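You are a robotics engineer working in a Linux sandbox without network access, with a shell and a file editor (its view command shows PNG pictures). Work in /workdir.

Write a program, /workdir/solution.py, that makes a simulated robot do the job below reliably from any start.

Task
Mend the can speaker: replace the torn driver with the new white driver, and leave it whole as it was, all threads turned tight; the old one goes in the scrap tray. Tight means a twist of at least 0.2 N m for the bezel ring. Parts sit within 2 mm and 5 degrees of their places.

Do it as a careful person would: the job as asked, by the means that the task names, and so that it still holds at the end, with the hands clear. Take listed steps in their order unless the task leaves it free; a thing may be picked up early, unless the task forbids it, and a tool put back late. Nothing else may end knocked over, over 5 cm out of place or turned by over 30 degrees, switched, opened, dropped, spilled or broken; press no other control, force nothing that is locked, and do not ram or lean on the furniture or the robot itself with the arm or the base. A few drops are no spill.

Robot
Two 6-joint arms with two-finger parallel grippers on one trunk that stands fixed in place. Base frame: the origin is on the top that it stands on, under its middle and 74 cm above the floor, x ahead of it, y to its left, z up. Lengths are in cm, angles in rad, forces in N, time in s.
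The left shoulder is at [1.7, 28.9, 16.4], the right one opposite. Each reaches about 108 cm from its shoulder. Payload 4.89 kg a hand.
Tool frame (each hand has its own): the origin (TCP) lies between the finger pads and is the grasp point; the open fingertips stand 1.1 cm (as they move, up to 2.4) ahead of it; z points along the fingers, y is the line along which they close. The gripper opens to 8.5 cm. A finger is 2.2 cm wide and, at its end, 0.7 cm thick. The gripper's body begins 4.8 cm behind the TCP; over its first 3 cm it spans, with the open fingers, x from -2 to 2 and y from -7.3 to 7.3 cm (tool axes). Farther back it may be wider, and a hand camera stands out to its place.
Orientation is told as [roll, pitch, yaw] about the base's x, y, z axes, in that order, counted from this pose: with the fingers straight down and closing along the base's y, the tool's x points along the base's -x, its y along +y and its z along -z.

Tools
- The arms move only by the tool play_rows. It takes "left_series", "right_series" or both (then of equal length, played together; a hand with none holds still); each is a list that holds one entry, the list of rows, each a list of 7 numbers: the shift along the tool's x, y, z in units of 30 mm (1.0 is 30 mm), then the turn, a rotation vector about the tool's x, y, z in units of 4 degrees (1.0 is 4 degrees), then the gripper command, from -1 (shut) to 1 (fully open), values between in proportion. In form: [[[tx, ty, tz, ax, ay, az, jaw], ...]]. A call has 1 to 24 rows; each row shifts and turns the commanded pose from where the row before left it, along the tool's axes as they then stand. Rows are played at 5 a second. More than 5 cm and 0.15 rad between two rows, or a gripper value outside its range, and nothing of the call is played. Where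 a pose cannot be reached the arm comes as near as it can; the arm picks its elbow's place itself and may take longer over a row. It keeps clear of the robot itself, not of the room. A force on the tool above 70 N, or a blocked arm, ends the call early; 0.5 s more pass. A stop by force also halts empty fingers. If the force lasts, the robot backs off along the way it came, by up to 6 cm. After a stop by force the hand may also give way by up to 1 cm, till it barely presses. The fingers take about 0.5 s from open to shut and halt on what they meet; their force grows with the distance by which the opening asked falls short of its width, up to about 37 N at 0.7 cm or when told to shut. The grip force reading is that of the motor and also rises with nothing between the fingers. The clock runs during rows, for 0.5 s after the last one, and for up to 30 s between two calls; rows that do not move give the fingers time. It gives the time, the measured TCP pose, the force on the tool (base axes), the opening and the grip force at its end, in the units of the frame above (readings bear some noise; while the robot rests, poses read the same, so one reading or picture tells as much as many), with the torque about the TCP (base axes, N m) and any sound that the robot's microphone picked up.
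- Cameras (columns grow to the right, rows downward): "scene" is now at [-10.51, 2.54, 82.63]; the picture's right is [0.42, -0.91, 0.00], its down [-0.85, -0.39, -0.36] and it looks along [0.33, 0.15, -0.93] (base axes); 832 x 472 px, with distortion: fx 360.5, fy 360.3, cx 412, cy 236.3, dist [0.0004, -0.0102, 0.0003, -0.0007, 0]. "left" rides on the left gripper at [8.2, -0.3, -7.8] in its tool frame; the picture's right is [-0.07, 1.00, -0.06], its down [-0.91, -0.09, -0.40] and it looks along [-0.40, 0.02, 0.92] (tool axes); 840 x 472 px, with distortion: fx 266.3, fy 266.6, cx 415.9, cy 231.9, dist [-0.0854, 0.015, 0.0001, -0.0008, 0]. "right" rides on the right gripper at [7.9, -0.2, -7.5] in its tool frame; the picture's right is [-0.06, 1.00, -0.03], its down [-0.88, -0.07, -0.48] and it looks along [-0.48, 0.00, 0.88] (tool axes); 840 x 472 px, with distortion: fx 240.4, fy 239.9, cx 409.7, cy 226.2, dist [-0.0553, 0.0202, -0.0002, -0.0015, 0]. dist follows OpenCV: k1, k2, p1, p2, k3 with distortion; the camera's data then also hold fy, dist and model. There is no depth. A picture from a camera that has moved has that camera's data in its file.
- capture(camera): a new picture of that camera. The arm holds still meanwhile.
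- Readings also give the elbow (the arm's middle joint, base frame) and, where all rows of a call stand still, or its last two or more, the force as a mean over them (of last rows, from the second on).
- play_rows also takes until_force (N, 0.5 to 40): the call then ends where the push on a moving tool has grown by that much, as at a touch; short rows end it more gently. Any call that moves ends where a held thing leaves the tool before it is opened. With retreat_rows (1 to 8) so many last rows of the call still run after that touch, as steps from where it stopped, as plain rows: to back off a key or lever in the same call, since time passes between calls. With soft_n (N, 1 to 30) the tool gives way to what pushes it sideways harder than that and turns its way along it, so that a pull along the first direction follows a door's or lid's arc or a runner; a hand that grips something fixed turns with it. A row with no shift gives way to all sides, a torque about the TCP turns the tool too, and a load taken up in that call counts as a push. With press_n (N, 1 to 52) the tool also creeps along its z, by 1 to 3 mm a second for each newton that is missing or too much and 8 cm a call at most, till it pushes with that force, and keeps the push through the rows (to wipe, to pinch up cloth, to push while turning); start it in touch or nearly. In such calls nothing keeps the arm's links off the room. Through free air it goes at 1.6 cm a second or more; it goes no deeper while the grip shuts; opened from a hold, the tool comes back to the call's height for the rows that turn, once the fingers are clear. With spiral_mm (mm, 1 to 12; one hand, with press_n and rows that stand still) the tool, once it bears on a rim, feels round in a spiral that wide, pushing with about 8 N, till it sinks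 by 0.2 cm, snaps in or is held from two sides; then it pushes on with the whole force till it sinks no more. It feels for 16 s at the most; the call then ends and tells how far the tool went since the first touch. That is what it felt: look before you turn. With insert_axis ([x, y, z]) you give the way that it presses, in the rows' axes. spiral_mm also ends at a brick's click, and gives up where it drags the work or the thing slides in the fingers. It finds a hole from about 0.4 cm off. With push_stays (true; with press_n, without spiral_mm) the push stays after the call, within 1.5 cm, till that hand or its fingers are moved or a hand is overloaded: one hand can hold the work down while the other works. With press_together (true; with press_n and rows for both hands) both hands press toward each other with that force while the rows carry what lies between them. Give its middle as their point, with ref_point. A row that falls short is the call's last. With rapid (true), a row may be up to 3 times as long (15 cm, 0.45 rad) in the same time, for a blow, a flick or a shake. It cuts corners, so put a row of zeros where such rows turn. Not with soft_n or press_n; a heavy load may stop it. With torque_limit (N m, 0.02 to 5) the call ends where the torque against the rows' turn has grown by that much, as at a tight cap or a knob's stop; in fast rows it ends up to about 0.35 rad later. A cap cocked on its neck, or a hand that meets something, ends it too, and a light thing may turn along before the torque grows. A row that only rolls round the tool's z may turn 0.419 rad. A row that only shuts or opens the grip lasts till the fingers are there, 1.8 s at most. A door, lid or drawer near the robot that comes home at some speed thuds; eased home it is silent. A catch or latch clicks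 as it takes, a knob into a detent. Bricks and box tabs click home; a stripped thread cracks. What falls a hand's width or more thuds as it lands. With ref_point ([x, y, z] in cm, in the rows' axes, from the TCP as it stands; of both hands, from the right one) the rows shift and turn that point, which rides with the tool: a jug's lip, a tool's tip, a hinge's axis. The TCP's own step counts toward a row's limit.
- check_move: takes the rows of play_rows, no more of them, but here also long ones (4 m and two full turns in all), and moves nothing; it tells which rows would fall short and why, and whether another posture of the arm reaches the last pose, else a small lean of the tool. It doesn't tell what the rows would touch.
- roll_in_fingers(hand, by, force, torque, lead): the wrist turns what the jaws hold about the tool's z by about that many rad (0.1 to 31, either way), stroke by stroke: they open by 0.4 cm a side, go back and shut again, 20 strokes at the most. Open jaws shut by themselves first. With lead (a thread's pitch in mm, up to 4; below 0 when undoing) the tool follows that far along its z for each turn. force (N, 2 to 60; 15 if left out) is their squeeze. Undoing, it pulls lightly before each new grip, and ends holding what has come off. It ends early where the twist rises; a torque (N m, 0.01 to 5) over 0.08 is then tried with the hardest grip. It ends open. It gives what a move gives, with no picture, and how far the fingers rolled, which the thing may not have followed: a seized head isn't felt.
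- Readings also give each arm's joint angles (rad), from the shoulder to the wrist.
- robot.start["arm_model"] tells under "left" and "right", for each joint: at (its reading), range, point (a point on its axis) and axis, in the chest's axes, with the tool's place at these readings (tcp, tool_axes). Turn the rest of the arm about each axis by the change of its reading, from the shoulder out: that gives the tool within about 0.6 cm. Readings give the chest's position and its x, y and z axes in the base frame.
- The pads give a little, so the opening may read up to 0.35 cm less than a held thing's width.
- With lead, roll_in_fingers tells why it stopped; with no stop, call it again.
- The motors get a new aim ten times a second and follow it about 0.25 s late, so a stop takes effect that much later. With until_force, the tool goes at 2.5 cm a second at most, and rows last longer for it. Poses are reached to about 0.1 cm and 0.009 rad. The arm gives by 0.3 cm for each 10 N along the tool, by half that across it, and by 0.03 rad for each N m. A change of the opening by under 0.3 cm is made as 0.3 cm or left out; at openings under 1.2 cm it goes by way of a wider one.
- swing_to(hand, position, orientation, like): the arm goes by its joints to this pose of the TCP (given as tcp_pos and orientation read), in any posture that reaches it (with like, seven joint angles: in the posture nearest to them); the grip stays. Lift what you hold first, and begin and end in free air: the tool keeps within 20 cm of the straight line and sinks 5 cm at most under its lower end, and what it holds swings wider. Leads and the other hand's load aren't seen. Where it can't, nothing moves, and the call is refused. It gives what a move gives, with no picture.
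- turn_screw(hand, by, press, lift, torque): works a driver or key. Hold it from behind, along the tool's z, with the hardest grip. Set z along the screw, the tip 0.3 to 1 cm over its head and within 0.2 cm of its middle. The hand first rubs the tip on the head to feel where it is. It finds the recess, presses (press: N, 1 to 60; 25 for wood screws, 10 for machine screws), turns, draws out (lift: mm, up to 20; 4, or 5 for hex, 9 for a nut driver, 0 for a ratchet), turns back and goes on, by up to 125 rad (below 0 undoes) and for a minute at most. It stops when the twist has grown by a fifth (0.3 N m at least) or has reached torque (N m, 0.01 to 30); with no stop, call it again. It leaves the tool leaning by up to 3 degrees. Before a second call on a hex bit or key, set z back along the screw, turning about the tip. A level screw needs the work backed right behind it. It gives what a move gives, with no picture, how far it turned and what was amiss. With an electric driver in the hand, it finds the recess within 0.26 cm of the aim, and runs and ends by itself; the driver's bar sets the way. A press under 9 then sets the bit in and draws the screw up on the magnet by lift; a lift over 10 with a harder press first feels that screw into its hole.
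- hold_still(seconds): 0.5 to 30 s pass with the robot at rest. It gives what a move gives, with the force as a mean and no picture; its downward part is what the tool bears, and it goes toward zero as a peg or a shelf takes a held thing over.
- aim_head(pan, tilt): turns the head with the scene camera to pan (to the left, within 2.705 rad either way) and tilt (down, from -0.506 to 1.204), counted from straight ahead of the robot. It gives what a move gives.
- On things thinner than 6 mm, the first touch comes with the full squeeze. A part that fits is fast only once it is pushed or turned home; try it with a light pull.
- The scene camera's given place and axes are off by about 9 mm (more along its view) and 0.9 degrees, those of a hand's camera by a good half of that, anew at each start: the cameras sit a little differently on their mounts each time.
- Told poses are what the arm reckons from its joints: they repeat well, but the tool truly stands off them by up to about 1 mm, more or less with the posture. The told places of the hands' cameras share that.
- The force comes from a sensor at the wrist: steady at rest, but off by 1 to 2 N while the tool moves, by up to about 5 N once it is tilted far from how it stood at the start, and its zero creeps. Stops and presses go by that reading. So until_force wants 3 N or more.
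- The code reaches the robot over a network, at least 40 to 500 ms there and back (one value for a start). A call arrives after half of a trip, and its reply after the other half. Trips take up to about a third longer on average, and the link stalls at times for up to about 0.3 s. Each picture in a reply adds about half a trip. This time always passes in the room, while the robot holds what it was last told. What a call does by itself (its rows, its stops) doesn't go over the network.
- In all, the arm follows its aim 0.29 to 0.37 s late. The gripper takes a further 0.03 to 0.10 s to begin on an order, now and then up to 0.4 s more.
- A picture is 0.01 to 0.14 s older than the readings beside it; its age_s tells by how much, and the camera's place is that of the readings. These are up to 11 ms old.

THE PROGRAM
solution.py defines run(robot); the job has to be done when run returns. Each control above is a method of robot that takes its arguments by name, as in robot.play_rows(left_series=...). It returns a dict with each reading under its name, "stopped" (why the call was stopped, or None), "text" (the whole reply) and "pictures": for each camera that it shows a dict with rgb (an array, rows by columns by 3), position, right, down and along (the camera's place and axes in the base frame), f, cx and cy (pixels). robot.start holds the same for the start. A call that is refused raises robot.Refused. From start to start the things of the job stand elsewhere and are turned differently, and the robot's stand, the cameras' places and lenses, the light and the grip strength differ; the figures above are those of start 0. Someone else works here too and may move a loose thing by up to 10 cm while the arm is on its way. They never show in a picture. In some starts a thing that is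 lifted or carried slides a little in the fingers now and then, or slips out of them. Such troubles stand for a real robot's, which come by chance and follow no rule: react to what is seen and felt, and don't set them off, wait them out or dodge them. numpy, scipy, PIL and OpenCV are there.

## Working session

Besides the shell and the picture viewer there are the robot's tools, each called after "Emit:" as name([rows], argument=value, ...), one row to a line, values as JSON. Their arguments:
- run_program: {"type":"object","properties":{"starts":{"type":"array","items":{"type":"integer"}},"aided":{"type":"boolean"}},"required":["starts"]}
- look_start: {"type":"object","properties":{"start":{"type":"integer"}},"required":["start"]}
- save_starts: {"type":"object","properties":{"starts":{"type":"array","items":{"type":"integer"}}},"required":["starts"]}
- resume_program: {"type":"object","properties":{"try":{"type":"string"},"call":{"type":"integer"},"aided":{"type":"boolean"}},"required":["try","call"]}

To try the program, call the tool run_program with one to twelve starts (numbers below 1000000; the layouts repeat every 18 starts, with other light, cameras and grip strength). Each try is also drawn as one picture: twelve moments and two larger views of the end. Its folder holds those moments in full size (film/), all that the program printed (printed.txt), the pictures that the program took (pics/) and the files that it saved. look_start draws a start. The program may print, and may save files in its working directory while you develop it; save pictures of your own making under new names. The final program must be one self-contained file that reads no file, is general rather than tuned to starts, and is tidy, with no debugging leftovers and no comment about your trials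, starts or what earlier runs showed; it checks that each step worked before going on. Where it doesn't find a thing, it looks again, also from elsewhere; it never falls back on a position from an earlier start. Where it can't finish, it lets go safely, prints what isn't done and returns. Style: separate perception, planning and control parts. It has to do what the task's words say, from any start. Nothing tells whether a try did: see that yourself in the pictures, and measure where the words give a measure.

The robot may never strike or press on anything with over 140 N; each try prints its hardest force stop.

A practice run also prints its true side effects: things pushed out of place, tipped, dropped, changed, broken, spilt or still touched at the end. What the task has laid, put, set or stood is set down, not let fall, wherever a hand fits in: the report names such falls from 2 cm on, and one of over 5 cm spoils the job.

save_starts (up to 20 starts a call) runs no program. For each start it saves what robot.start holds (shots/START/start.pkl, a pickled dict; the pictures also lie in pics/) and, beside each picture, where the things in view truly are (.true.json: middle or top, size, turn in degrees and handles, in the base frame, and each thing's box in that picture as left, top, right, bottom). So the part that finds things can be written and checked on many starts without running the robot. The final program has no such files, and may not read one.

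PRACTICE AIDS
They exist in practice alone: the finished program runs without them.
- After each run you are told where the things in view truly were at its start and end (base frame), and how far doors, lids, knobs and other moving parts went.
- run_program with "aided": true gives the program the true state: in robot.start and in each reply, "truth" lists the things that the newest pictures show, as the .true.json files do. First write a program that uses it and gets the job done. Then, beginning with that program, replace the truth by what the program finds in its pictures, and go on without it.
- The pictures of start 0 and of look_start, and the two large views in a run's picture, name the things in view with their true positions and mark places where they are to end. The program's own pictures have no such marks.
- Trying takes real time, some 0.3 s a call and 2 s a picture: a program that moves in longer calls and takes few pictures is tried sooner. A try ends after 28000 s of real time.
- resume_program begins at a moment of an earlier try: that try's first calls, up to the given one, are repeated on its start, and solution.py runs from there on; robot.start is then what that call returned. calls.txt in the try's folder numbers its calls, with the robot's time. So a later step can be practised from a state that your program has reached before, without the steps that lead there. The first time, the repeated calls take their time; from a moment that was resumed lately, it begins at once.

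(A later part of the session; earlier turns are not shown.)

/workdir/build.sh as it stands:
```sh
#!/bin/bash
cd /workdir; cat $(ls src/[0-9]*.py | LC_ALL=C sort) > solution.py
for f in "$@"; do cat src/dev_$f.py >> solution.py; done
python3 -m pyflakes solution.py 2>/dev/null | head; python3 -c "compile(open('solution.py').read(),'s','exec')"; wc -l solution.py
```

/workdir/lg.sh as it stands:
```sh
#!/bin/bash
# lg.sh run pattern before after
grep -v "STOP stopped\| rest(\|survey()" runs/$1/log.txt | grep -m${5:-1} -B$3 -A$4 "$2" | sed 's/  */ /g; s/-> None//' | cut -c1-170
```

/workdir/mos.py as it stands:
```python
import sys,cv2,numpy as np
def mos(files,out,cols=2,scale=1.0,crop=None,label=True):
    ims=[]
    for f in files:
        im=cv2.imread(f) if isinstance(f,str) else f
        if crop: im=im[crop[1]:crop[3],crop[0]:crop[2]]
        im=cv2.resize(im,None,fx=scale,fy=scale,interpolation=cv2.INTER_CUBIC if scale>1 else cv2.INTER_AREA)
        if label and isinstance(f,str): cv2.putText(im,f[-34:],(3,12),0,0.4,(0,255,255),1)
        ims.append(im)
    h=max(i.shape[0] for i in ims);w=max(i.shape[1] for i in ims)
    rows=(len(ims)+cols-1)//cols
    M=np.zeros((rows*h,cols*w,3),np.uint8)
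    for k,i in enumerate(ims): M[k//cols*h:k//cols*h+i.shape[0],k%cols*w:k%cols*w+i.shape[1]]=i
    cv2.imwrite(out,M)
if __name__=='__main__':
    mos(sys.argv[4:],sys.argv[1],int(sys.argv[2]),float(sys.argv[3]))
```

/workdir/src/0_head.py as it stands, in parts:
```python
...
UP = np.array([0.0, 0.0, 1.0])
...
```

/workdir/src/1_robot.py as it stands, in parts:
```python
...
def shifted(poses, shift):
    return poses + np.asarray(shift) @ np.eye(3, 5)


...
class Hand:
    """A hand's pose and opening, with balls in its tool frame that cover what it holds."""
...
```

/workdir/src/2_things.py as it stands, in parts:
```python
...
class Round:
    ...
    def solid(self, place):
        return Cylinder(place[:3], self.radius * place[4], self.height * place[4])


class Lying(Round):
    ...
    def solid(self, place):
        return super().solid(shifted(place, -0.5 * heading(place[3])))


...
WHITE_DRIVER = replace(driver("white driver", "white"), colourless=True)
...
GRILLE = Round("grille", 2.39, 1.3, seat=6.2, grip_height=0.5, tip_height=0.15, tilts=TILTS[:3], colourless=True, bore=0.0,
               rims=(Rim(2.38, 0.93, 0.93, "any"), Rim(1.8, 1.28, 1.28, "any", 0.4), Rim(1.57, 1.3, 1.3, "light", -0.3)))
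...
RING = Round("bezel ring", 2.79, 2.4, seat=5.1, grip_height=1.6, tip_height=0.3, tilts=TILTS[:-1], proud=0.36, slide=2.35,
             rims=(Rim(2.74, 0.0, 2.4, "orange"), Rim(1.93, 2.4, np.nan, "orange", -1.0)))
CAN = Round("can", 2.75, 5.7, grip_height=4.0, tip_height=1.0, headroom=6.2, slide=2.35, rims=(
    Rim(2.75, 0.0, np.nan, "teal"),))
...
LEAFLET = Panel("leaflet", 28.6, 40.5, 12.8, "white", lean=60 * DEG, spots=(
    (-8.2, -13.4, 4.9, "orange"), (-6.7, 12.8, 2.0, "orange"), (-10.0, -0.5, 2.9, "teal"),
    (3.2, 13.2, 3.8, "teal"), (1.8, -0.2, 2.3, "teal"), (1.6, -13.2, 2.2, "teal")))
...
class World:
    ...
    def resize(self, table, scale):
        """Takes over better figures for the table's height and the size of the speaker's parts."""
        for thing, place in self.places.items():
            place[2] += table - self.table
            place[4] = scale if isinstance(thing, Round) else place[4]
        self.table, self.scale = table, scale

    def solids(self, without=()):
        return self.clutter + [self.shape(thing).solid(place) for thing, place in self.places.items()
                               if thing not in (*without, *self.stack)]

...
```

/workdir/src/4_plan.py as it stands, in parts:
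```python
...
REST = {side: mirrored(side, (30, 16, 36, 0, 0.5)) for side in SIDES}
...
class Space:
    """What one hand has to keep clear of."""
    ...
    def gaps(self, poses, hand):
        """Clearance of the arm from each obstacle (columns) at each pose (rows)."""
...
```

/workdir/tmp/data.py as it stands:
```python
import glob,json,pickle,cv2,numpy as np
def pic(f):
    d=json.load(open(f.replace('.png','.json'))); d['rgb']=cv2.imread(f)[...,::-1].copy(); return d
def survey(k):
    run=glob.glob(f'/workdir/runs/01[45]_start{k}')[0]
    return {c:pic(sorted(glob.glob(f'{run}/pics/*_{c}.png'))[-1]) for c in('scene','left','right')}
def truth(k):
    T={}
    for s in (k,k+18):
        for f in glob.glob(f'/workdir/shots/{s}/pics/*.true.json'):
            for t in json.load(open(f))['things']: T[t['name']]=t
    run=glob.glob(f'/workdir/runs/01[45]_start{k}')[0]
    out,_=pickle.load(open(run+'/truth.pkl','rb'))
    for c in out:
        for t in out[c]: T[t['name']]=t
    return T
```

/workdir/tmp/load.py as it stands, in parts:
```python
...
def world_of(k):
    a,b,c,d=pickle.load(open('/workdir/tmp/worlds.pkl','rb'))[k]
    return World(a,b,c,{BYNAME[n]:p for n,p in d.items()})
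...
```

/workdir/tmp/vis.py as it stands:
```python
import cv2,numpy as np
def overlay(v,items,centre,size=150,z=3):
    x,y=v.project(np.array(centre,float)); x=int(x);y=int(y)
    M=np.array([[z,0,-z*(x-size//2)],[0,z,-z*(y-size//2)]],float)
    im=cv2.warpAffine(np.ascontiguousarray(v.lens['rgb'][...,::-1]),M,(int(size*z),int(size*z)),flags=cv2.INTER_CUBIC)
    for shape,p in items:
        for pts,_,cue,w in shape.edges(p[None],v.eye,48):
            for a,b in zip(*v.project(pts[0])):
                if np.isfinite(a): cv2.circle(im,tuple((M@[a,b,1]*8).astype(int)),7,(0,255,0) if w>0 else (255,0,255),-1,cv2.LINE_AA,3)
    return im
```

Emit:
run_program(starts=[196,197,198,199,200,201,202,203,204,205,206,207], aided=true)

```text
start 196: the program ran to its end; ended at 661 s after 382 calls; force stops 0; side effects: none; picture: runs/047_start196/film.png
truly, at the start (base frame, cm): can speaker middle [13.9, -3.5, 2.9], turned 48.0 degrees; white driver middle [2.3, -15.1, 1.1], turned 127.0 degrees; domed grille middle [13.9, -3.5, 7.3], turned 48.0 degrees; bezel ring middle [13.9, -3.5, 6.6], turned 48.0 degrees; scrap top [15.3, 17.8, 0.1], turned 90.0 degrees
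truly, at the end (base frame, cm): can speaker middle [14.0, -3.6, 2.9], turned 47.0 degrees; domed grille middle [14.0, -3.6, 7.3], turned 47.0 degrees; bezel ring middle [14.0, -3.6, 6.6], turned 94.0 degrees; torn driver middle [15.1, 15.2, 1.5], turned 47.0 degrees; scrap top [15.3, 17.8, 0.1], turned 90.0 degrees; scrap tray middle [15.3, 17.8, 0.7], turned 90.0 degrees; spares board middle [12.4, -22.6, 0.2], turned 83.0 degrees
The speaker is mended.

start 197: the program ran to its end; ended at 686 s after 366 calls; force stops 0; side effects: none; picture: runs/047_start197/film.png
truly, at the start (base frame, cm): can speaker middle [24.0, 5.0, 2.3], turned -117.0 degrees; white driver middle [27.3, 11.0, 0.7], turned 72.0 degrees; domed grille middle [24.0, 5.0, 6.6], turned -117.0 degrees; bezel ring middle [24.0, 5.0, 6.0], turned -44.0 degrees; scrap top [15.8, -9.4, -0.3], turned -89.0 degrees; leaflet middle [44.9, 3.9, 11.9], turned -106.0 degrees
truly, at the end (base frame, cm): can speaker middle [24.1, 5.0, 2.3], turned -115.0 degrees; domed grille middle [24.1, 5.0, 6.6], turned -116.0 degrees; bezel ring middle [24.1, 5.0, 6.0], turned -51.0 degrees; torn driver middle [15.5, -9.7, 1.1], turned -116.0 degrees; scrap top [15.8, -9.4, -0.3], turned -89.0 degrees; leaflet middle [44.9, 3.9, 11.9], turned -106.0 degrees; scrap tray middle [15.8, -9.4, 0.3], turned -89.0 degrees; spares board middle [21.3, 30.0, -0.3], turned -81.0 degrees
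The speaker is mended.

start 198: the program ran to its end; ended at 966 s after 444 calls; force stops 0; side effects: none; picture: runs/047_start198/film.png
truly, at the start (base frame, cm): can speaker middle [12.6, -0.5, 2.9], turned 111.0 degrees; white driver middle [3.9, -26.5, 2.2], turned 177.0 degrees; domed grille middle [12.7, -0.5, 6.9], turned 111.0 degrees; bezel ring middle [12.6, -0.5, 6.3], turned 111.0 degrees; scrap top [4.7, 19.8, 0.4], turned 97.0 degrees; full-range driver middle [27.1, -42.6, 1.3], turned 61.0 degrees
truly, at the end (base frame, cm): can speaker middle [12.7, -0.5, 2.9], turned 101.0 degrees; domed grille middle [12.6, -0.5, 6.9], turned 102.0 degrees; bezel ring middle [12.7, -0.5, 6.3], turned 158.0 degrees; torn driver middle [4.6, 19.9, 1.7], turned 116.0 degrees; scrap top [4.7, 19.8, 0.4], turned 97.0 degrees; spares board middle [11.7, -22.9, 0.4], turned 78.0 degrees; full-range driver middle [27.1, -42.6, 1.3], turned 61.0 degrees; scrap tray middle [4.7, 19.8, 0.9], turned 97.0 degrees
Trouble: the white driver is not where it was
The speaker is mended.

start 199: the program ran to its end; ended at 769 s after 393 calls; force stops 0; side effects: none; picture: runs/047_start199/film.png
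truly, at the start (base frame, cm): can speaker middle [12.3, -4.3, 2.4], turned 67.0 degrees; white driver middle [-0.3, -12.3, 1.7], turned -153.0 degrees; domed grille middle [12.3, -4.3, 6.3], turned 67.0 degrees; bezel ring middle [12.3, -4.3, 5.7], turned 67.0 degrees; scrap top [12.4, 20.3, 0.0], turned 118.0 degrees
truly, at the end (base frame, cm): can speaker middle [12.2, -4.3, 2.4], turned 55.0 degrees; domed grille middle [12.3, -4.3, 6.3], turned 56.0 degrees; bezel ring middle [12.2, -4.3, 5.7], turned 154.0 degrees; torn driver middle [12.4, 20.4, 1.2], turned 77.0 degrees; scrap top [12.4, 20.3, 0.0], turned 118.0 degrees; scrap tray middle [12.4, 20.3, 0.5], turned 118.0 degrees; full-range driver middle [22.0, -38.9, 0.8], turned 95.0 degrees
The speaker is mended.

start 200: the program ran to its end; ended at 719 s after 414 calls; force stops 0; side effects: none; picture: runs/047_start200/film.png
truly, at the start (base frame, cm): can speaker middle [17.2, 3.0, 2.4], turned -117.0 degrees; white driver middle [18.1, 15.2, 0.9], turned -115.0 degrees; domed grille middle [17.2, 3.0, 6.3], turned -117.0 degrees; bezel ring middle [17.2, 3.0, 5.7], turned -117.0 degrees; scrap top [12.9, -10.4, 0.0], turned -67.0 degrees; leaflet middle [44.2, 11.0, 11.9], turned -88.0 degrees; spares board middle [23.3, 36.8, 0.1], turned -126.0 degrees
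truly, at the end (base frame, cm): can speaker middle [17.3, 3.0, 2.4], turned -118.0 degrees; domed grille middle [17.3, 2.9, 6.3], turned -119.0 degrees; bezel ring middle [17.3, 3.0, 5.7], turned -103.0 degrees; torn driver middle [12.9, -10.4, 1.3], turned -117.0 degrees; scrap top [12.9, -10.5, 0.0], turned -67.0 degrees; leaflet middle [44.2, 11.0, 11.9], turned -88.0 degrees; scrap tray middle [12.9, -10.5, 0.6], turned -67.0 degrees; spares board middle [23.3, 36.8, 0.1], turned -126.0 degrees
The speaker is mended.

start 201: the program ran to its end; ended at 718 s after 402 calls; force stops 0; side effects: none; picture: runs/047_start201/film.png
truly, at the start (base frame, cm): can speaker middle [20.5, 15.4, 2.9], turned -71.0 degrees; white driver middle [24.1, 4.0, 1.2], turned -98.0 degrees; domed grille middle [20.5, 15.4, 7.1], turned -71.0 degrees; bezel ring middle [20.5, 15.4, 6.5], turned 83.0 degrees; scrap top [15.7, -9.9, 0.2], turned -78.0 degrees; leaflet middle [46.2, 6.1, 12.7], turned -95.0 degrees; scrap tray middle [15.7, -9.9, 0.8], turned -78.0 degrees; full-range driver middle [17.2, 52.8, 1.2], turned -86.0 degrees
truly, at the end (base frame, cm): can speaker middle [20.5, 15.5, 2.9], turned -65.0 degrees; domed grille middle [20.4, 15.5, 7.1], turned -64.0 degrees; bezel ring middle [20.5, 15.5, 6.5], turned -176.0 degrees; torn driver middle [15.8, -9.6, 1.6], turned -81.0 degrees; scrap top [15.7, -9.9, 0.2], turned -78.0 degrees; leaflet middle [46.2, 6.1, 12.7], turned -95.0 degrees; scrap tray middle [15.7, -9.9, 0.8], turned -78.0 degrees; spares board middle [22.4, 29.9, 0.4], turned -81.0 degrees
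The speaker is mended.

start 202: the program ran to its end; ended at 740 s after 421 calls; force stops 0; side effects: none; picture: runs/047_start202/film.png
truly, at the start (base frame, cm): can speaker middle [10.4, 9.7, 2.4], turned 50.0 degrees; white driver middle [13.6, -22.5, 1.7], turned -104.0 degrees; domed grille middle [10.4, 9.7, 6.4], turned 50.0 degrees; bezel ring middle [10.4, 9.7, 5.8], turned 98.0 degrees; scrap top [3.9, 21.9, -0.1], turned 42.0 degrees
truly, at the end (base frame, cm): can speaker middle [10.4, 9.6, 2.4], turned 52.0 degrees; domed grille middle [10.4, 9.6, 6.4], turned 52.0 degrees; bezel ring middle [10.4, 9.6, 5.8], turned -176.0 degrees; torn driver middle [4.0, 21.8, 1.2], turned 52.0 degrees; scrap top [3.9, 21.9, -0.1], turned 42.0 degrees; spares board middle [10.2, -19.0, -0.1], turned 83.0 degrees; full-range driver middle [22.1, -40.0, 0.8], turned 115.0 degrees; scrap tray middle [3.9, 21.9, 0.4], turned 42.0 degrees
The speaker is mended.

start 203: the program ran to its end; ended at 768 s after 399 calls; force stops 0; side effects: none; picture: runs/047_start203/film.png
truly, at the start (base frame, cm): can speaker middle [13.1, 2.5, 3.2], turned 61.0 degrees; white driver middle [16.7, -10.3, 1.4], turned 156.0 degrees; domed grille middle [13.1, 2.5, 7.7], turned 61.0 degrees; bezel ring middle [13.1, 2.5, 7.0], turned 61.0 degrees; scrap top [7.2, 22.5, 0.3], turned 118.0 degrees
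truly, at the end (base frame, cm): 
The speaker is mended.

start 204: the program ran to its end; ended at 810 s after 387 calls; force stops 0; side effects: none; picture: runs/047_start204/film.png
truly, at the start (base frame, cm): can speaker middle [10.3, 5.4, 2.3], turned 35.0 degrees; white driver middle [3.5, -18.9, 1.5], turned -48.0 degrees; domed grille middle [10.3, 5.4, 6.3], turned 35.0 degrees; bezel ring middle [10.3, 5.4, 5.7], turned 35.0 degrees; scrap top [14.5, 19.3, -0.2], turned 79.0 degrees
truly, at the end (base frame, cm): can speaker middle [10.3, 5.3, 2.3], turned 33.0 degrees; domed grille middle [10.4, 5.3, 6.3], turned 36.0 degrees; bezel ring middle [10.3, 5.3, 5.7], turned 97.0 degrees; torn driver middle [13.8, 17.0, 1.1], turned 35.0 degrees; scrap top [14.5, 19.3, -0.2], turned 79.0 degrees; scrap tray middle [14.5, 19.3, 0.3], turned 79.0 degrees; spares board middle [12.2, -17.5, -0.2], turned 88.0 degrees
The speaker is mended.

start 205: the program ran to its end; ended at 607 s after 345 calls; force stops 0; side effects: none; picture: runs/047_start205/film.png
truly, at the start (base frame, cm): can speaker middle [21.1, 5.4, 2.3], turned -62.0 degrees; white driver middle [13.2, 22.9, 1.5], turned -119.0 degrees; domed grille middle [21.1, 5.4, 6.7], turned -62.0 degrees; bezel ring middle [21.1, 5.4, 6.0], turned -62.0 degrees; scrap top [14.5, -9.6, -0.4], turned -129.0 degrees; leaflet middle [42.4, 14.1, 12.2], turned -105.0 degrees
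truly, at the end (base frame, cm): can speaker middle [21.1, 5.3, 2.3], turned -62.0 degrees; domed grille middle [21.1, 5.3, 6.7], turned -63.0 degrees; bezel ring middle [21.1, 5.3, 6.0], turned 40.0 degrees; torn driver middle [14.9, -9.6, 1.0], turned -62.0 degrees; scrap top [14.5, -9.6, -0.4], turned -129.0 degrees; leaflet middle [42.4, 14.1, 12.2], turned -105.0 degrees; spares board middle [17.6, 26.1, -0.3], turned -82.0 degrees; scrap tray middle [14.5, -9.6, 0.2], turned -129.0 degrees
The speaker is mended.

start 206: the program ran to its end; ended at 772 s after 411 calls; force stops 0; side effects: none; picture: runs/047_start206/film.png
truly, at the start (base frame, cm): can speaker middle [9.5, 8.7, 2.4], turned -100.0 degrees; white driver middle [14.4, -2.5, 0.9], turned 32.0 degrees; domed grille middle [9.5, 8.7, 6.4], turned -100.0 degrees; bezel ring middle [9.5, 8.7, 5.8], turned -34.0 degrees; scrap top [12.2, -17.4, 0.0], turned -78.0 degrees; leaflet middle [40.1, 5.6, 12.5], turned -98.0 degrees
truly, at the end (base frame, cm): can speaker middle [9.4, 8.7, 2.4], turned -106.0 degrees; domed grille middle [9.5, 8.7, 6.4], turned -107.0 degrees; bezel ring middle [9.4, 8.7, 5.8], turned -54.0 degrees; torn driver middle [12.0, -15.3, 1.2], turned -102.0 degrees; scrap top [12.2, -17.4, 0.0], turned -78.0 degrees; leaflet middle [40.1, 5.6, 12.5], turned -98.0 degrees; spares board middle [18.3, 21.3, 0.0], turned -57.0 degrees; scrap tray middle [12.2, -17.4, 0.5], turned -78.0 degrees
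The speaker is mended.

start 207: the program ran to its end; ended at 789 s after 311 calls; force stops 0; side effects: cs bezel is still touched; picture: runs/047_start207/film.png
truly, at the start (base frame, cm): can speaker middle [9.7, -7.3, 2.1], turned -137.0 degrees; white driver middle [15.0, -2.8, 0.6], turned -172.0 degrees; domed grille middle [9.7, -7.3, 6.0], turned -137.0 degrees; bezel ring middle [9.7, -7.3, 5.4], turned -137.0 degrees; leaflet middle [37.1, 4.8, 12.6], turned -95.0 degrees
truly, at the end (base frame, cm): can speaker middle [19.0, 2.0, 2.1], turned -148.0 degrees; white driver middle [19.0, 2.0, 4.4], turned -172.0 degrees; domed grille middle [18.9, 1.9, 6.0], turned -147.0 degrees; bezel ring middle [19.8, 10.3, 0.6], turned -26.0 degrees; torn driver middle [10.1, -21.9, 1.0], turned -147.0 degrees; scrap top [10.3, -21.7, -0.3], turned -81.0 degrees; spares board middle [13.2, 23.1, -0.2], turned -66.0 degrees; leaflet middle [37.1, 4.8, 12.6], turned -95.0 degrees; scrap tray middle [10.3, -21.7, 0.3], turned -81.0 degrees; full-range driver middle [-3.2, 45.7, 0.6], turned -123.0 degrees
Trouble: the bezel ring is not between the left hand's fingers
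Trouble: the left hand was held up (there is no clear way)
Trouble: the left hand was held up (there is no clear way)
Trouble: the left hand was held up (there is no clear way)
Trouble: the left hand was held up (there is no clear way)
Trouble: the left hand was held up (there is no clear way)
Trouble: the left hand was held up (there is no clear way)
Trouble: the left hand was held up (there is no clear way)
Trouble: the left hand was held up (there is no clear way)
Trouble: the left hand was held up (there is no clear way)
Trouble: the left hand was held up (there is no clear way)
Trouble: the left hand was held up (there is no clear way)
Trouble: the left hand was held up (there is no clear way)
Trouble: the left hand was held up (there is no clear way)
Trouble: the left hand was held up (there is no clear way)
Trouble: the left hand was held up (there is no clear way)
Trouble: the left hand was held up (there is no clear way)
Not done: the speaker is not closed tight; the speaker is not back at its place
```

```bash
cd /workdir && ./lg.sh 047_start207 "FAIL" 16 24
```

```text
 524.8 #274 go(left [21.52 2.01 13.23 0. 0. ])  
 524.8 #275 truth domed grille [18.9, 2.0, 6.0] yaw -147.0 tilt 0
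 524.8 #275 sight(grille)
 524.8 #275 look can pic 47 moved [-0.07 0.01 0. ] err [-0.05 0.02 0.01] score 0.80
 534.5 #280 touch(left 3.20) -> 9.00 F[1.8 0.4 4.8] M[0.03 0.01 0.02]
 538.5 #282 go(left [30. 16. 36. 0. 0.5])  
 540.3 #283 go(right [ 30. -16. 36. -0. 0.5])  
 540.3 #283 -> -0.03 
 540.3 #283 -> True 
 540.3 #285 fit(bezel ring)
 540.3 #285 take(Carry(left t0 -35>-35 [18.95 2.02 4.27]) bezel ring)
 540.3 #285 go(right [ 30. -16. 36. -0. 0.5])  
 540.3 #285 reach_for(left bezel ring -0.61 0.00)
 544.9 #287 go(left [23.14 10.58 7.37 -0.61 0. ])  
 544.9 #288 sight(bezel ring)
 544.9 #288 look bezel ring pic 50 moved [-0. 0.14 0. ] err [-0.01 0.05 0.01] score 0.96
 554.4 #294 FAIL shut_on(left bezel ring) the bezel ring is not between the left hand's fingers
 554.4 #294 recover()
 554.4 #294 note_loss()
 554.4 #294 -> False 
 554.4 #294 withdraw()
 554.4 #294 back_off(left)
 555.6 #295 FAIL go(left [30. 16. 36. 0. 0.5]) the left hand was held up (there is no clear way)
 555.6 #295 recover()
 555.6 #295 note_loss()
 555.6 #295 -> False 
 555.6 #295 withdraw()
 555.6 #295 back_off(left)
 555.6 #295 CPU 9
 566.0 #296 FAIL go(left [30. 16. 36. 0. 0.5]) the left hand was held up (there is no clear way)
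 566.0 #296 recover()
 566.0 #296 note_loss()
 566.0 #296 -> False 
 566.0 #296 withdraw()
 566.0 #296 back_off(left)
 566.0 #296 CPU 10
 577.1 #297 FAIL go(left [30. 16. 36. 0. 0.5]) the left hand was held up (there is no clear way)
 577.1 #297 recover()
 577.1 #297 note_loss()
 577.1 #297 -> False 
 577.1 #297 withdraw()
```

View /workdir/runs/047_start207/film.png

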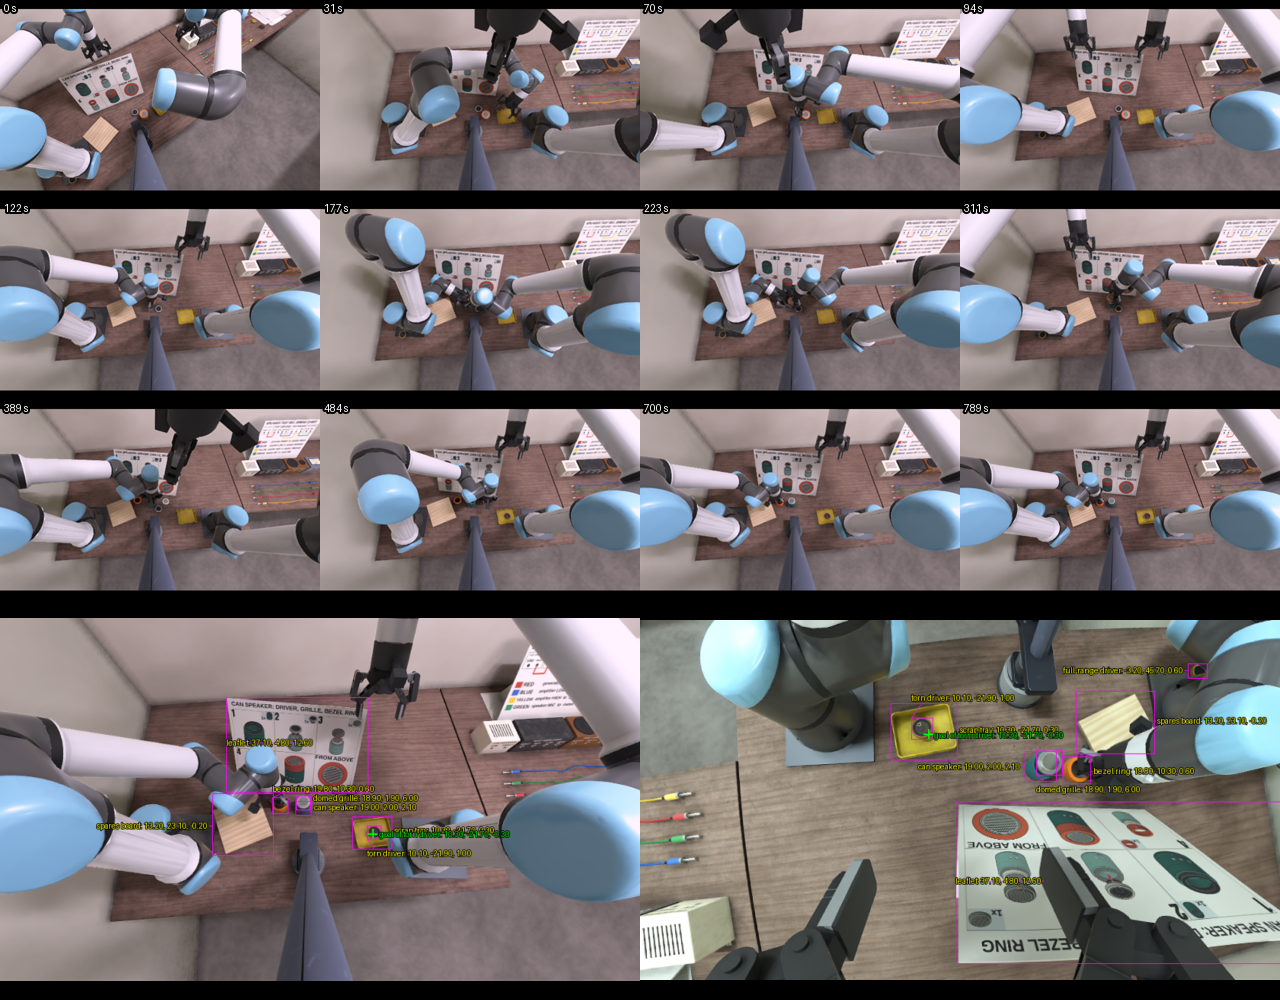

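```bash
cd /workdir && sed -n '286,299p' runs/047_start207/calls.txt | cut -c1-330; grep -n "#28[7-9]\|#29[0-6]" runs/047_start207/log.txt | grep "STOP\|SHORT\|SOUND\|truth" | cut -c1-200; ls runs/047_start207 runs/047_start207/film | head -30
```

```text
286 542.4 s play_rows
287 544.9 s play_rows
288 545.1 s capture
289 546.8 s play_rows
290 549.3 s play_rows
291 550.5 s play_rows
292 551.6 s play_rows
293 552.7 s play_rows
294 554.4 s play_rows
295 555.6 s play_rows
296 566.0 s play_rows
297 577.1 s play_rows
298 589.0 s play_rows
299 600.6 s play_rows
runs/047_start207:
calls.txt
film
film.png
log.txt
looks.pkl
pics
printed.txt
solution.py

runs/047_start207/film:
00_0s.png
01_31s.png
02_70s.png
03_94s.png
04_122s.png
05_177s.png
06_223s.png
07_311s.png
08_389s.png
09_484s.png
10_700s.png
11_789s.png
```

```bash
cd /workdir && cat src/dev_probe.py; python3 - <<'E'
import pickle
L,C=pickle.load(open('runs/047_start207/looks.pkl','rb'))[:2]
print(L[-1]['result'], C[-1][1]['bezel ring'], {k:v for k,v in C[-1][3].items() if 'left' in k})
E
grep -n "ring" runs/047_start207/log.txt | grep "shut_on\|truth\|set_down\|look" | tail -8 | cut -c1-200; grep mount runs/047_start207/log.txt | cut -c1-250
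```

```text
def run(robot):
    w = Worker(robot); w.leave_start(); ims = []
    for pan, tilt in ((1.1, 0.9), (-1.1, 0.9), (1.1, 0.1), (-1.1, 0.1)):
        w.rig.aim_head(pan, tilt); v = w.view('scene'); im = np.array(v.lens['rgb'])
        for y in (50, 56, 62, 68):
            P = np.array([[x, y * np.sign(pan), 0] for x in range(0, 60, 10)], float)
            for c, r in zip(*v.project(P)):
                if np.isfinite(c) and abs(c) < 2000 and abs(r) < 2000: cv2.circle(im, (int(c), int(r)), 2, (255, 0, 0) if y != 56 else (0, 255, 0), -1)
        ims.append(im)
    cv2.imwrite('walls.png', np.vstack([np.hstack(ims[:2]), np.hstack(ims[2:])])[..., ::-1])
[21.08509425 12.15372653 -0.69349009 -0.08824202  0.97407353] {'name': 'bezel ring', 'centre': [21.1, 12.1, 0.5], 'size': [5.4, 5.4, 2.4], 'yaw': -21.0, 'tilt': 0, 'foot_top_z': [-0.7, 1.7]} {'left_tcp_pos': [23.1, 10.55, 7.39], 'left_orientation': [-0.003, 0.004, -0.611], 'left_force': [0.4, -0.1, 0.6], 'left_moment': [0.0, 0.05, 0.02], 'left_gripper_width': 6.72, 'left_grip_force': 0.0, 'left_joint angles': [0.686, -0.124, 0.0, 2.452, 2.327, 1.567, 0.077], 'left_elbow': [1.52, 44.79, 58.58], "left joints allow a turn about the tool's z of": [3.142, -2.967]}
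111: 256.4 #122     shut_on(right bezel ring) -> None w 5.36 [18.6   1.74  6.97  0.61 -0.35] [-0.2 -1.   0.8]
113: 266.2 #126     shut_on(right bezel ring) -> None w 5.40 [18.57  1.7   7.32  0.61 -0.35] [ 0.4 -1.1  1. ]
118: 280.4 #133     shut_on(right bezel ring) -> None w 5.40 [18.62  1.79  7.63  0.61 -0.36] [ 2.9 -1.1  0.6]
123: 294.0 #140     shut_on(right bezel ring) -> None w 5.40 [18.56  1.7   7.35  0.61 -0.36] [ 0.4 -1.2  1. ]
133: 311.4 #150       truth bezel ring [19.0, 2.0, 11.5] yaw -26.0 tilt 0
147: 333.5 #161      truth bezel ring [21.1, 12.1, 0.5] yaw -21.0 tilt 0
279: 544.9 #288      look bezel ring pic 50 moved [-0.    0.14  0.  ] err [-0.01  0.05  0.01] score 0.96
280: 554.4 #294      FAIL shut_on(left bezel ring) the bezel ring is not between the left hand's fingers
  79.4 #40    mount (array([ 0.07,  0.32, -0.49]), array([ 0.03, -0.35,  0.64])) (array([-0.44,  0.02,  0.35]), array([ 0.81, -0.03,  0.31])) [ 9.62 -7.28  6.61] 0.974 {'name': 'bezel ring', 'centre': [9.7, -7.3, 5.4], 'size': [5.4, 5.4, 2.4], 'yaw':
```

```bash
cd /workdir && python3 - <<'E'
import glob,cv2
f=sorted(glob.glob('runs/047_start207/pics/*.png'))[-1]; print(f)
cv2.imwrite('tmp/o.png',cv2.imread(f))
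E
```

```text
runs/047_start207/pics/330_left.png
```

View /workdir/tmp/o.png

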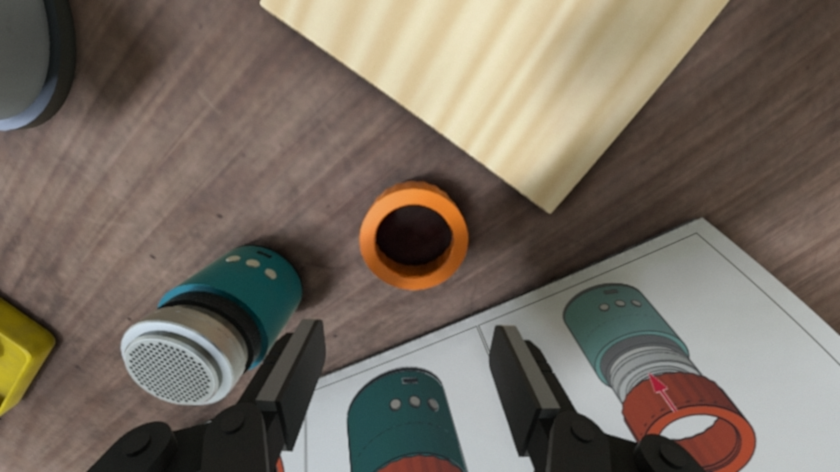

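```bash
cd /workdir && cat > src/dev_probe.py <<'E'
def run(robot):
    print({k: v for k, v in robot.start.items() if k.startswith('left_') or k == 'stopped'})
    print(robot.start['text'][:300])
    r = robot.capture(camera='left')
    print([(t['name'], t.get('centre'), t.get('tilt')) for t in r.get('truth') or [] if 'ring' in t['name']])
E
./build.sh probe
```

```text
1905 solution.py
```

Emit:
resume_program(try="047_start207", call=290, aided=true)

```text
start 207: the program ran to its end; ended at 550 s after 1 calls; force stops 0; side effects: the hand isn't clear of cs body; picture: runs/048_start207/film.png
truly, at the start (base frame, cm): can speaker middle [9.7, -7.3, 2.1], turned -137.0 degrees; white driver middle [15.0, -2.8, 0.6], turned -172.0 degrees; domed grille middle [9.7, -7.3, 6.0], turned -137.0 degrees; bezel ring middle [9.7, -7.3, 5.4], turned -137.0 degrees; leaflet middle [37.1, 4.8, 12.6], turned -95.0 degrees
truly, at the end (base frame, cm): can speaker middle [19.0, 2.0, 2.1], turned -148.0 degrees; white driver middle [19.0, 2.0, 4.4], turned -172.0 degrees; domed grille middle [18.9, 1.9, 6.0], turned -147.0 degrees; bezel ring middle [19.0, 8.2, 0.5], turned -22.0 degrees; torn driver middle [10.1, -21.9, 1.0], turned -147.0 degrees; scrap top [10.3, -21.7, -0.3], turned -81.0 degrees; spares board middle [13.2, 23.1, -0.2], turned -66.0 degrees; leaflet middle [37.1, 4.8, 12.6], turned -95.0 degrees; scrap tray middle [10.3, -21.7, 0.3], turned -81.0 degrees; full-range driver middle [-3.2, 45.7, 0.6], turned -123.0 degrees
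{'stopped': None, 'left_tcp_pos': [21.11, 12.16, 1.8], 'left_orientation': [-0.005, 0.002, -0.611], 'left_force': [0.7, -0.7, 0.3], 'left_moment': [0.06, 0.11, 0.01], 'left_gripper_width': 6.72, 'left_grip_force': 0.1, 'left_joint angles': [0.686, -0.017, 0.0, 2.583, 2.564, 1.566, 0.075], 'left_elbow': [5.02, 41.91, 58.9]}
t: 549.3
left_tcp_pos: [21.11, 12.16, 1.8]
left_orientation: [-0.005, 0.002, -0.611]
left_force: [0.7, -0.7, 0.3]
left_moment: [0.06, 0.11, 0.01]
left_gripper_width: 6.72
left_grip_force: 0.1
left_joint angles: [0.686, -0.017, 0.0, 2.583, 2.564, 1.566, 0.075]
left_elbow: [5.02, 41.91, 58.9]
right_tc
[('bezel ring', [19.0, 8.2, 0.5], 0)]
```

Emit:
resume_program(try="047_start207", call=294, aided=true)

```text
start 207: the program ran to its end; ended at 555 s after 1 calls; force stops 0; side effects: cs bezel is still touched; picture: runs/049_start207/film.png
truly, at the start (base frame, cm): can speaker middle [9.7, -7.3, 2.1], turned -137.0 degrees; white driver middle [15.0, -2.8, 0.6], turned -172.0 degrees; domed grille middle [9.7, -7.3, 6.0], turned -137.0 degrees; bezel ring middle [9.7, -7.3, 5.4], turned -137.0 degrees; leaflet middle [37.1, 4.8, 12.6], turned -95.0 degrees
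truly, at the end (base frame, cm): can speaker middle [19.0, 2.0, 2.1], turned -148.0 degrees; white driver middle [19.0, 2.0, 4.4], turned -172.0 degrees; domed grille middle [18.9, 1.9, 6.0], turned -147.0 degrees; bezel ring middle [19.8, 10.3, 0.6], turned -27.0 degrees; torn driver middle [10.1, -21.9, 1.0], turned -147.0 degrees; scrap top [10.3, -21.7, -0.3], turned -81.0 degrees; spares board middle [13.2, 23.1, -0.2], turned -66.0 degrees; leaflet middle [37.1, 4.8, 12.6], turned -95.0 degrees; scrap tray middle [10.3, -21.7, 0.3], turned -81.0 degrees; full-range driver middle [-3.2, 45.7, 0.6], turned -123.0 degrees
{'stopped': None, 'left_tcp_pos': [21.0, 12.16, 1.77], 'left_orientation': [0.0, -0.005, -0.611], 'left_force': [0.2, -0.3, 0.0], 'left_mean force': [0.31, -0.34, 0.11], 'left_moment': [0.03, 0.04, 0.01], 'left_gripper_width': 0.96, 'left_grip_force': 27.8, 'left_joint angles': [0.693, -0.017, 0.0, 2.587, 2.574, 1.573, 0.082], 'left_elbow': [5.0, 41.89, 58.89]}
t: 554.4
left_tcp_pos: [21.0, 12.16, 1.77]
left_orientation: [0.0, -0.005, -0.611]
left_force: [0.2, -0.3, 0.0]
left_mean force: [0.31, -0.34, 0.11]
left_moment: [0.03, 0.04, 0.01]
left_gripper_width: 0.96
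left_grip_force: 27.8
left_joint angles: [0.693, -0.017, 0.0, 2.587, 2.574, 1.573, 0.082]
left
[('bezel ring', [19.8, 10.3, 0.6], 2)]
```

```bash
cd /workdir && cat > tmp/t15.py <<'E'
exec(open('tmp/load.py').read())
w=world_of(9); w.resize(-0.69,0.974); w.places[CAN][:2]=19,2; w.places.pop(WHITE_DRIVER); w.stack=[WHITE_DRIVER,GRILLE]
w.clutter=[RING.solid(np.array([21.09,12.15,-.69,0,.974]))]
sp=Space('left',w.table,w.solids(),Hand(REST['right']),[]); print([t.name for t in w.places], w.places[LEAFLET])
for op in (0.96,6.7):
    h=Hand(np.array([21,12.16,1.77,-.611,0]),op)
    print(sp.gaps(shifted(h.pose,np.outer([0,.5,1,2,3.4,6,9],UP)),h))
E
python3 tmp/t15.py
```

```text
['leaflet', 'scrap tray', 'spares board', 'can'] [34.8   5.05 -0.69 -0.09  1.04]
[[ -1.42   5.22  23.17   2.92   2.79  14.13  12.64   9.68  15.88  22.09   8.37  20.61   0.02   6.32 100.  ]
 [ -1.81   5.27  23.34   2.94   3.    14.4   12.69   9.68  15.85  22.36   7.87  20.46   0.52   6.51 100.  ]
 [ -1.31   5.35  23.51   3.02   3.18  14.64  12.76   9.68  15.83  22.65   7.39  20.32   1.02   6.71 100.  ]
 [ -0.31   5.64  23.89   3.37   3.67  14.98  12.95   9.69  15.85  23.26   6.45  20.07   2.02   7.13 100.  ]
 [  1.09   6.27  24.48   4.17   4.1   15.52  13.33   9.85  15.97  24.17   5.23  19.76   3.42   7.77 100.  ]
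 [  3.69   7.57  25.72   6.18   5.28  16.54  14.33  10.56  16.42  25.89   3.24  19.03   6.02   8.02 100.  ]
 [  6.69   9.07  27.01   7.55   6.14  17.64  15.74  11.98  17.    27.77   1.38  18.51   7.19   7.99 100.  ]]
[[  0.61   3.9   21.87   1.5    1.63  12.21  12.26   9.32  15.49  22.09   8.37  20.61   0.75   6.32 100.  ]
 [  0.61   4.04  21.96   1.68   1.63  12.38  12.26   9.32  15.48  22.36   7.87  20.46   1.25   6.51 100.  ]
 [  0.62   4.22  22.07   1.94   1.63  12.56  12.26   9.32  15.49  22.65   7.39  20.32   1.75   6.71 100.  ]
 [  1.02   4.69  22.31   2.64   1.74  12.98  12.26   9.34  15.55  23.26   6.45  20.07   2.75   7.13 100.  ]
 [  2.13   5.39  22.72   3.81   2.35  13.58  12.29   9.34  15.58  24.17   5.23  19.76   4.15   7.77 100.  ]
 [  4.58   6.69  23.66   6.21   3.18  14.37  12.69   9.37  15.53  25.89   3.24  19.03   6.75   8.02 100.  ]
 [  7.52   8.19  24.83   7.55   4.29  15.75  13.7    9.98  15.95  27.77   1.38  18.51   7.19   7.99 100.  ]]
```

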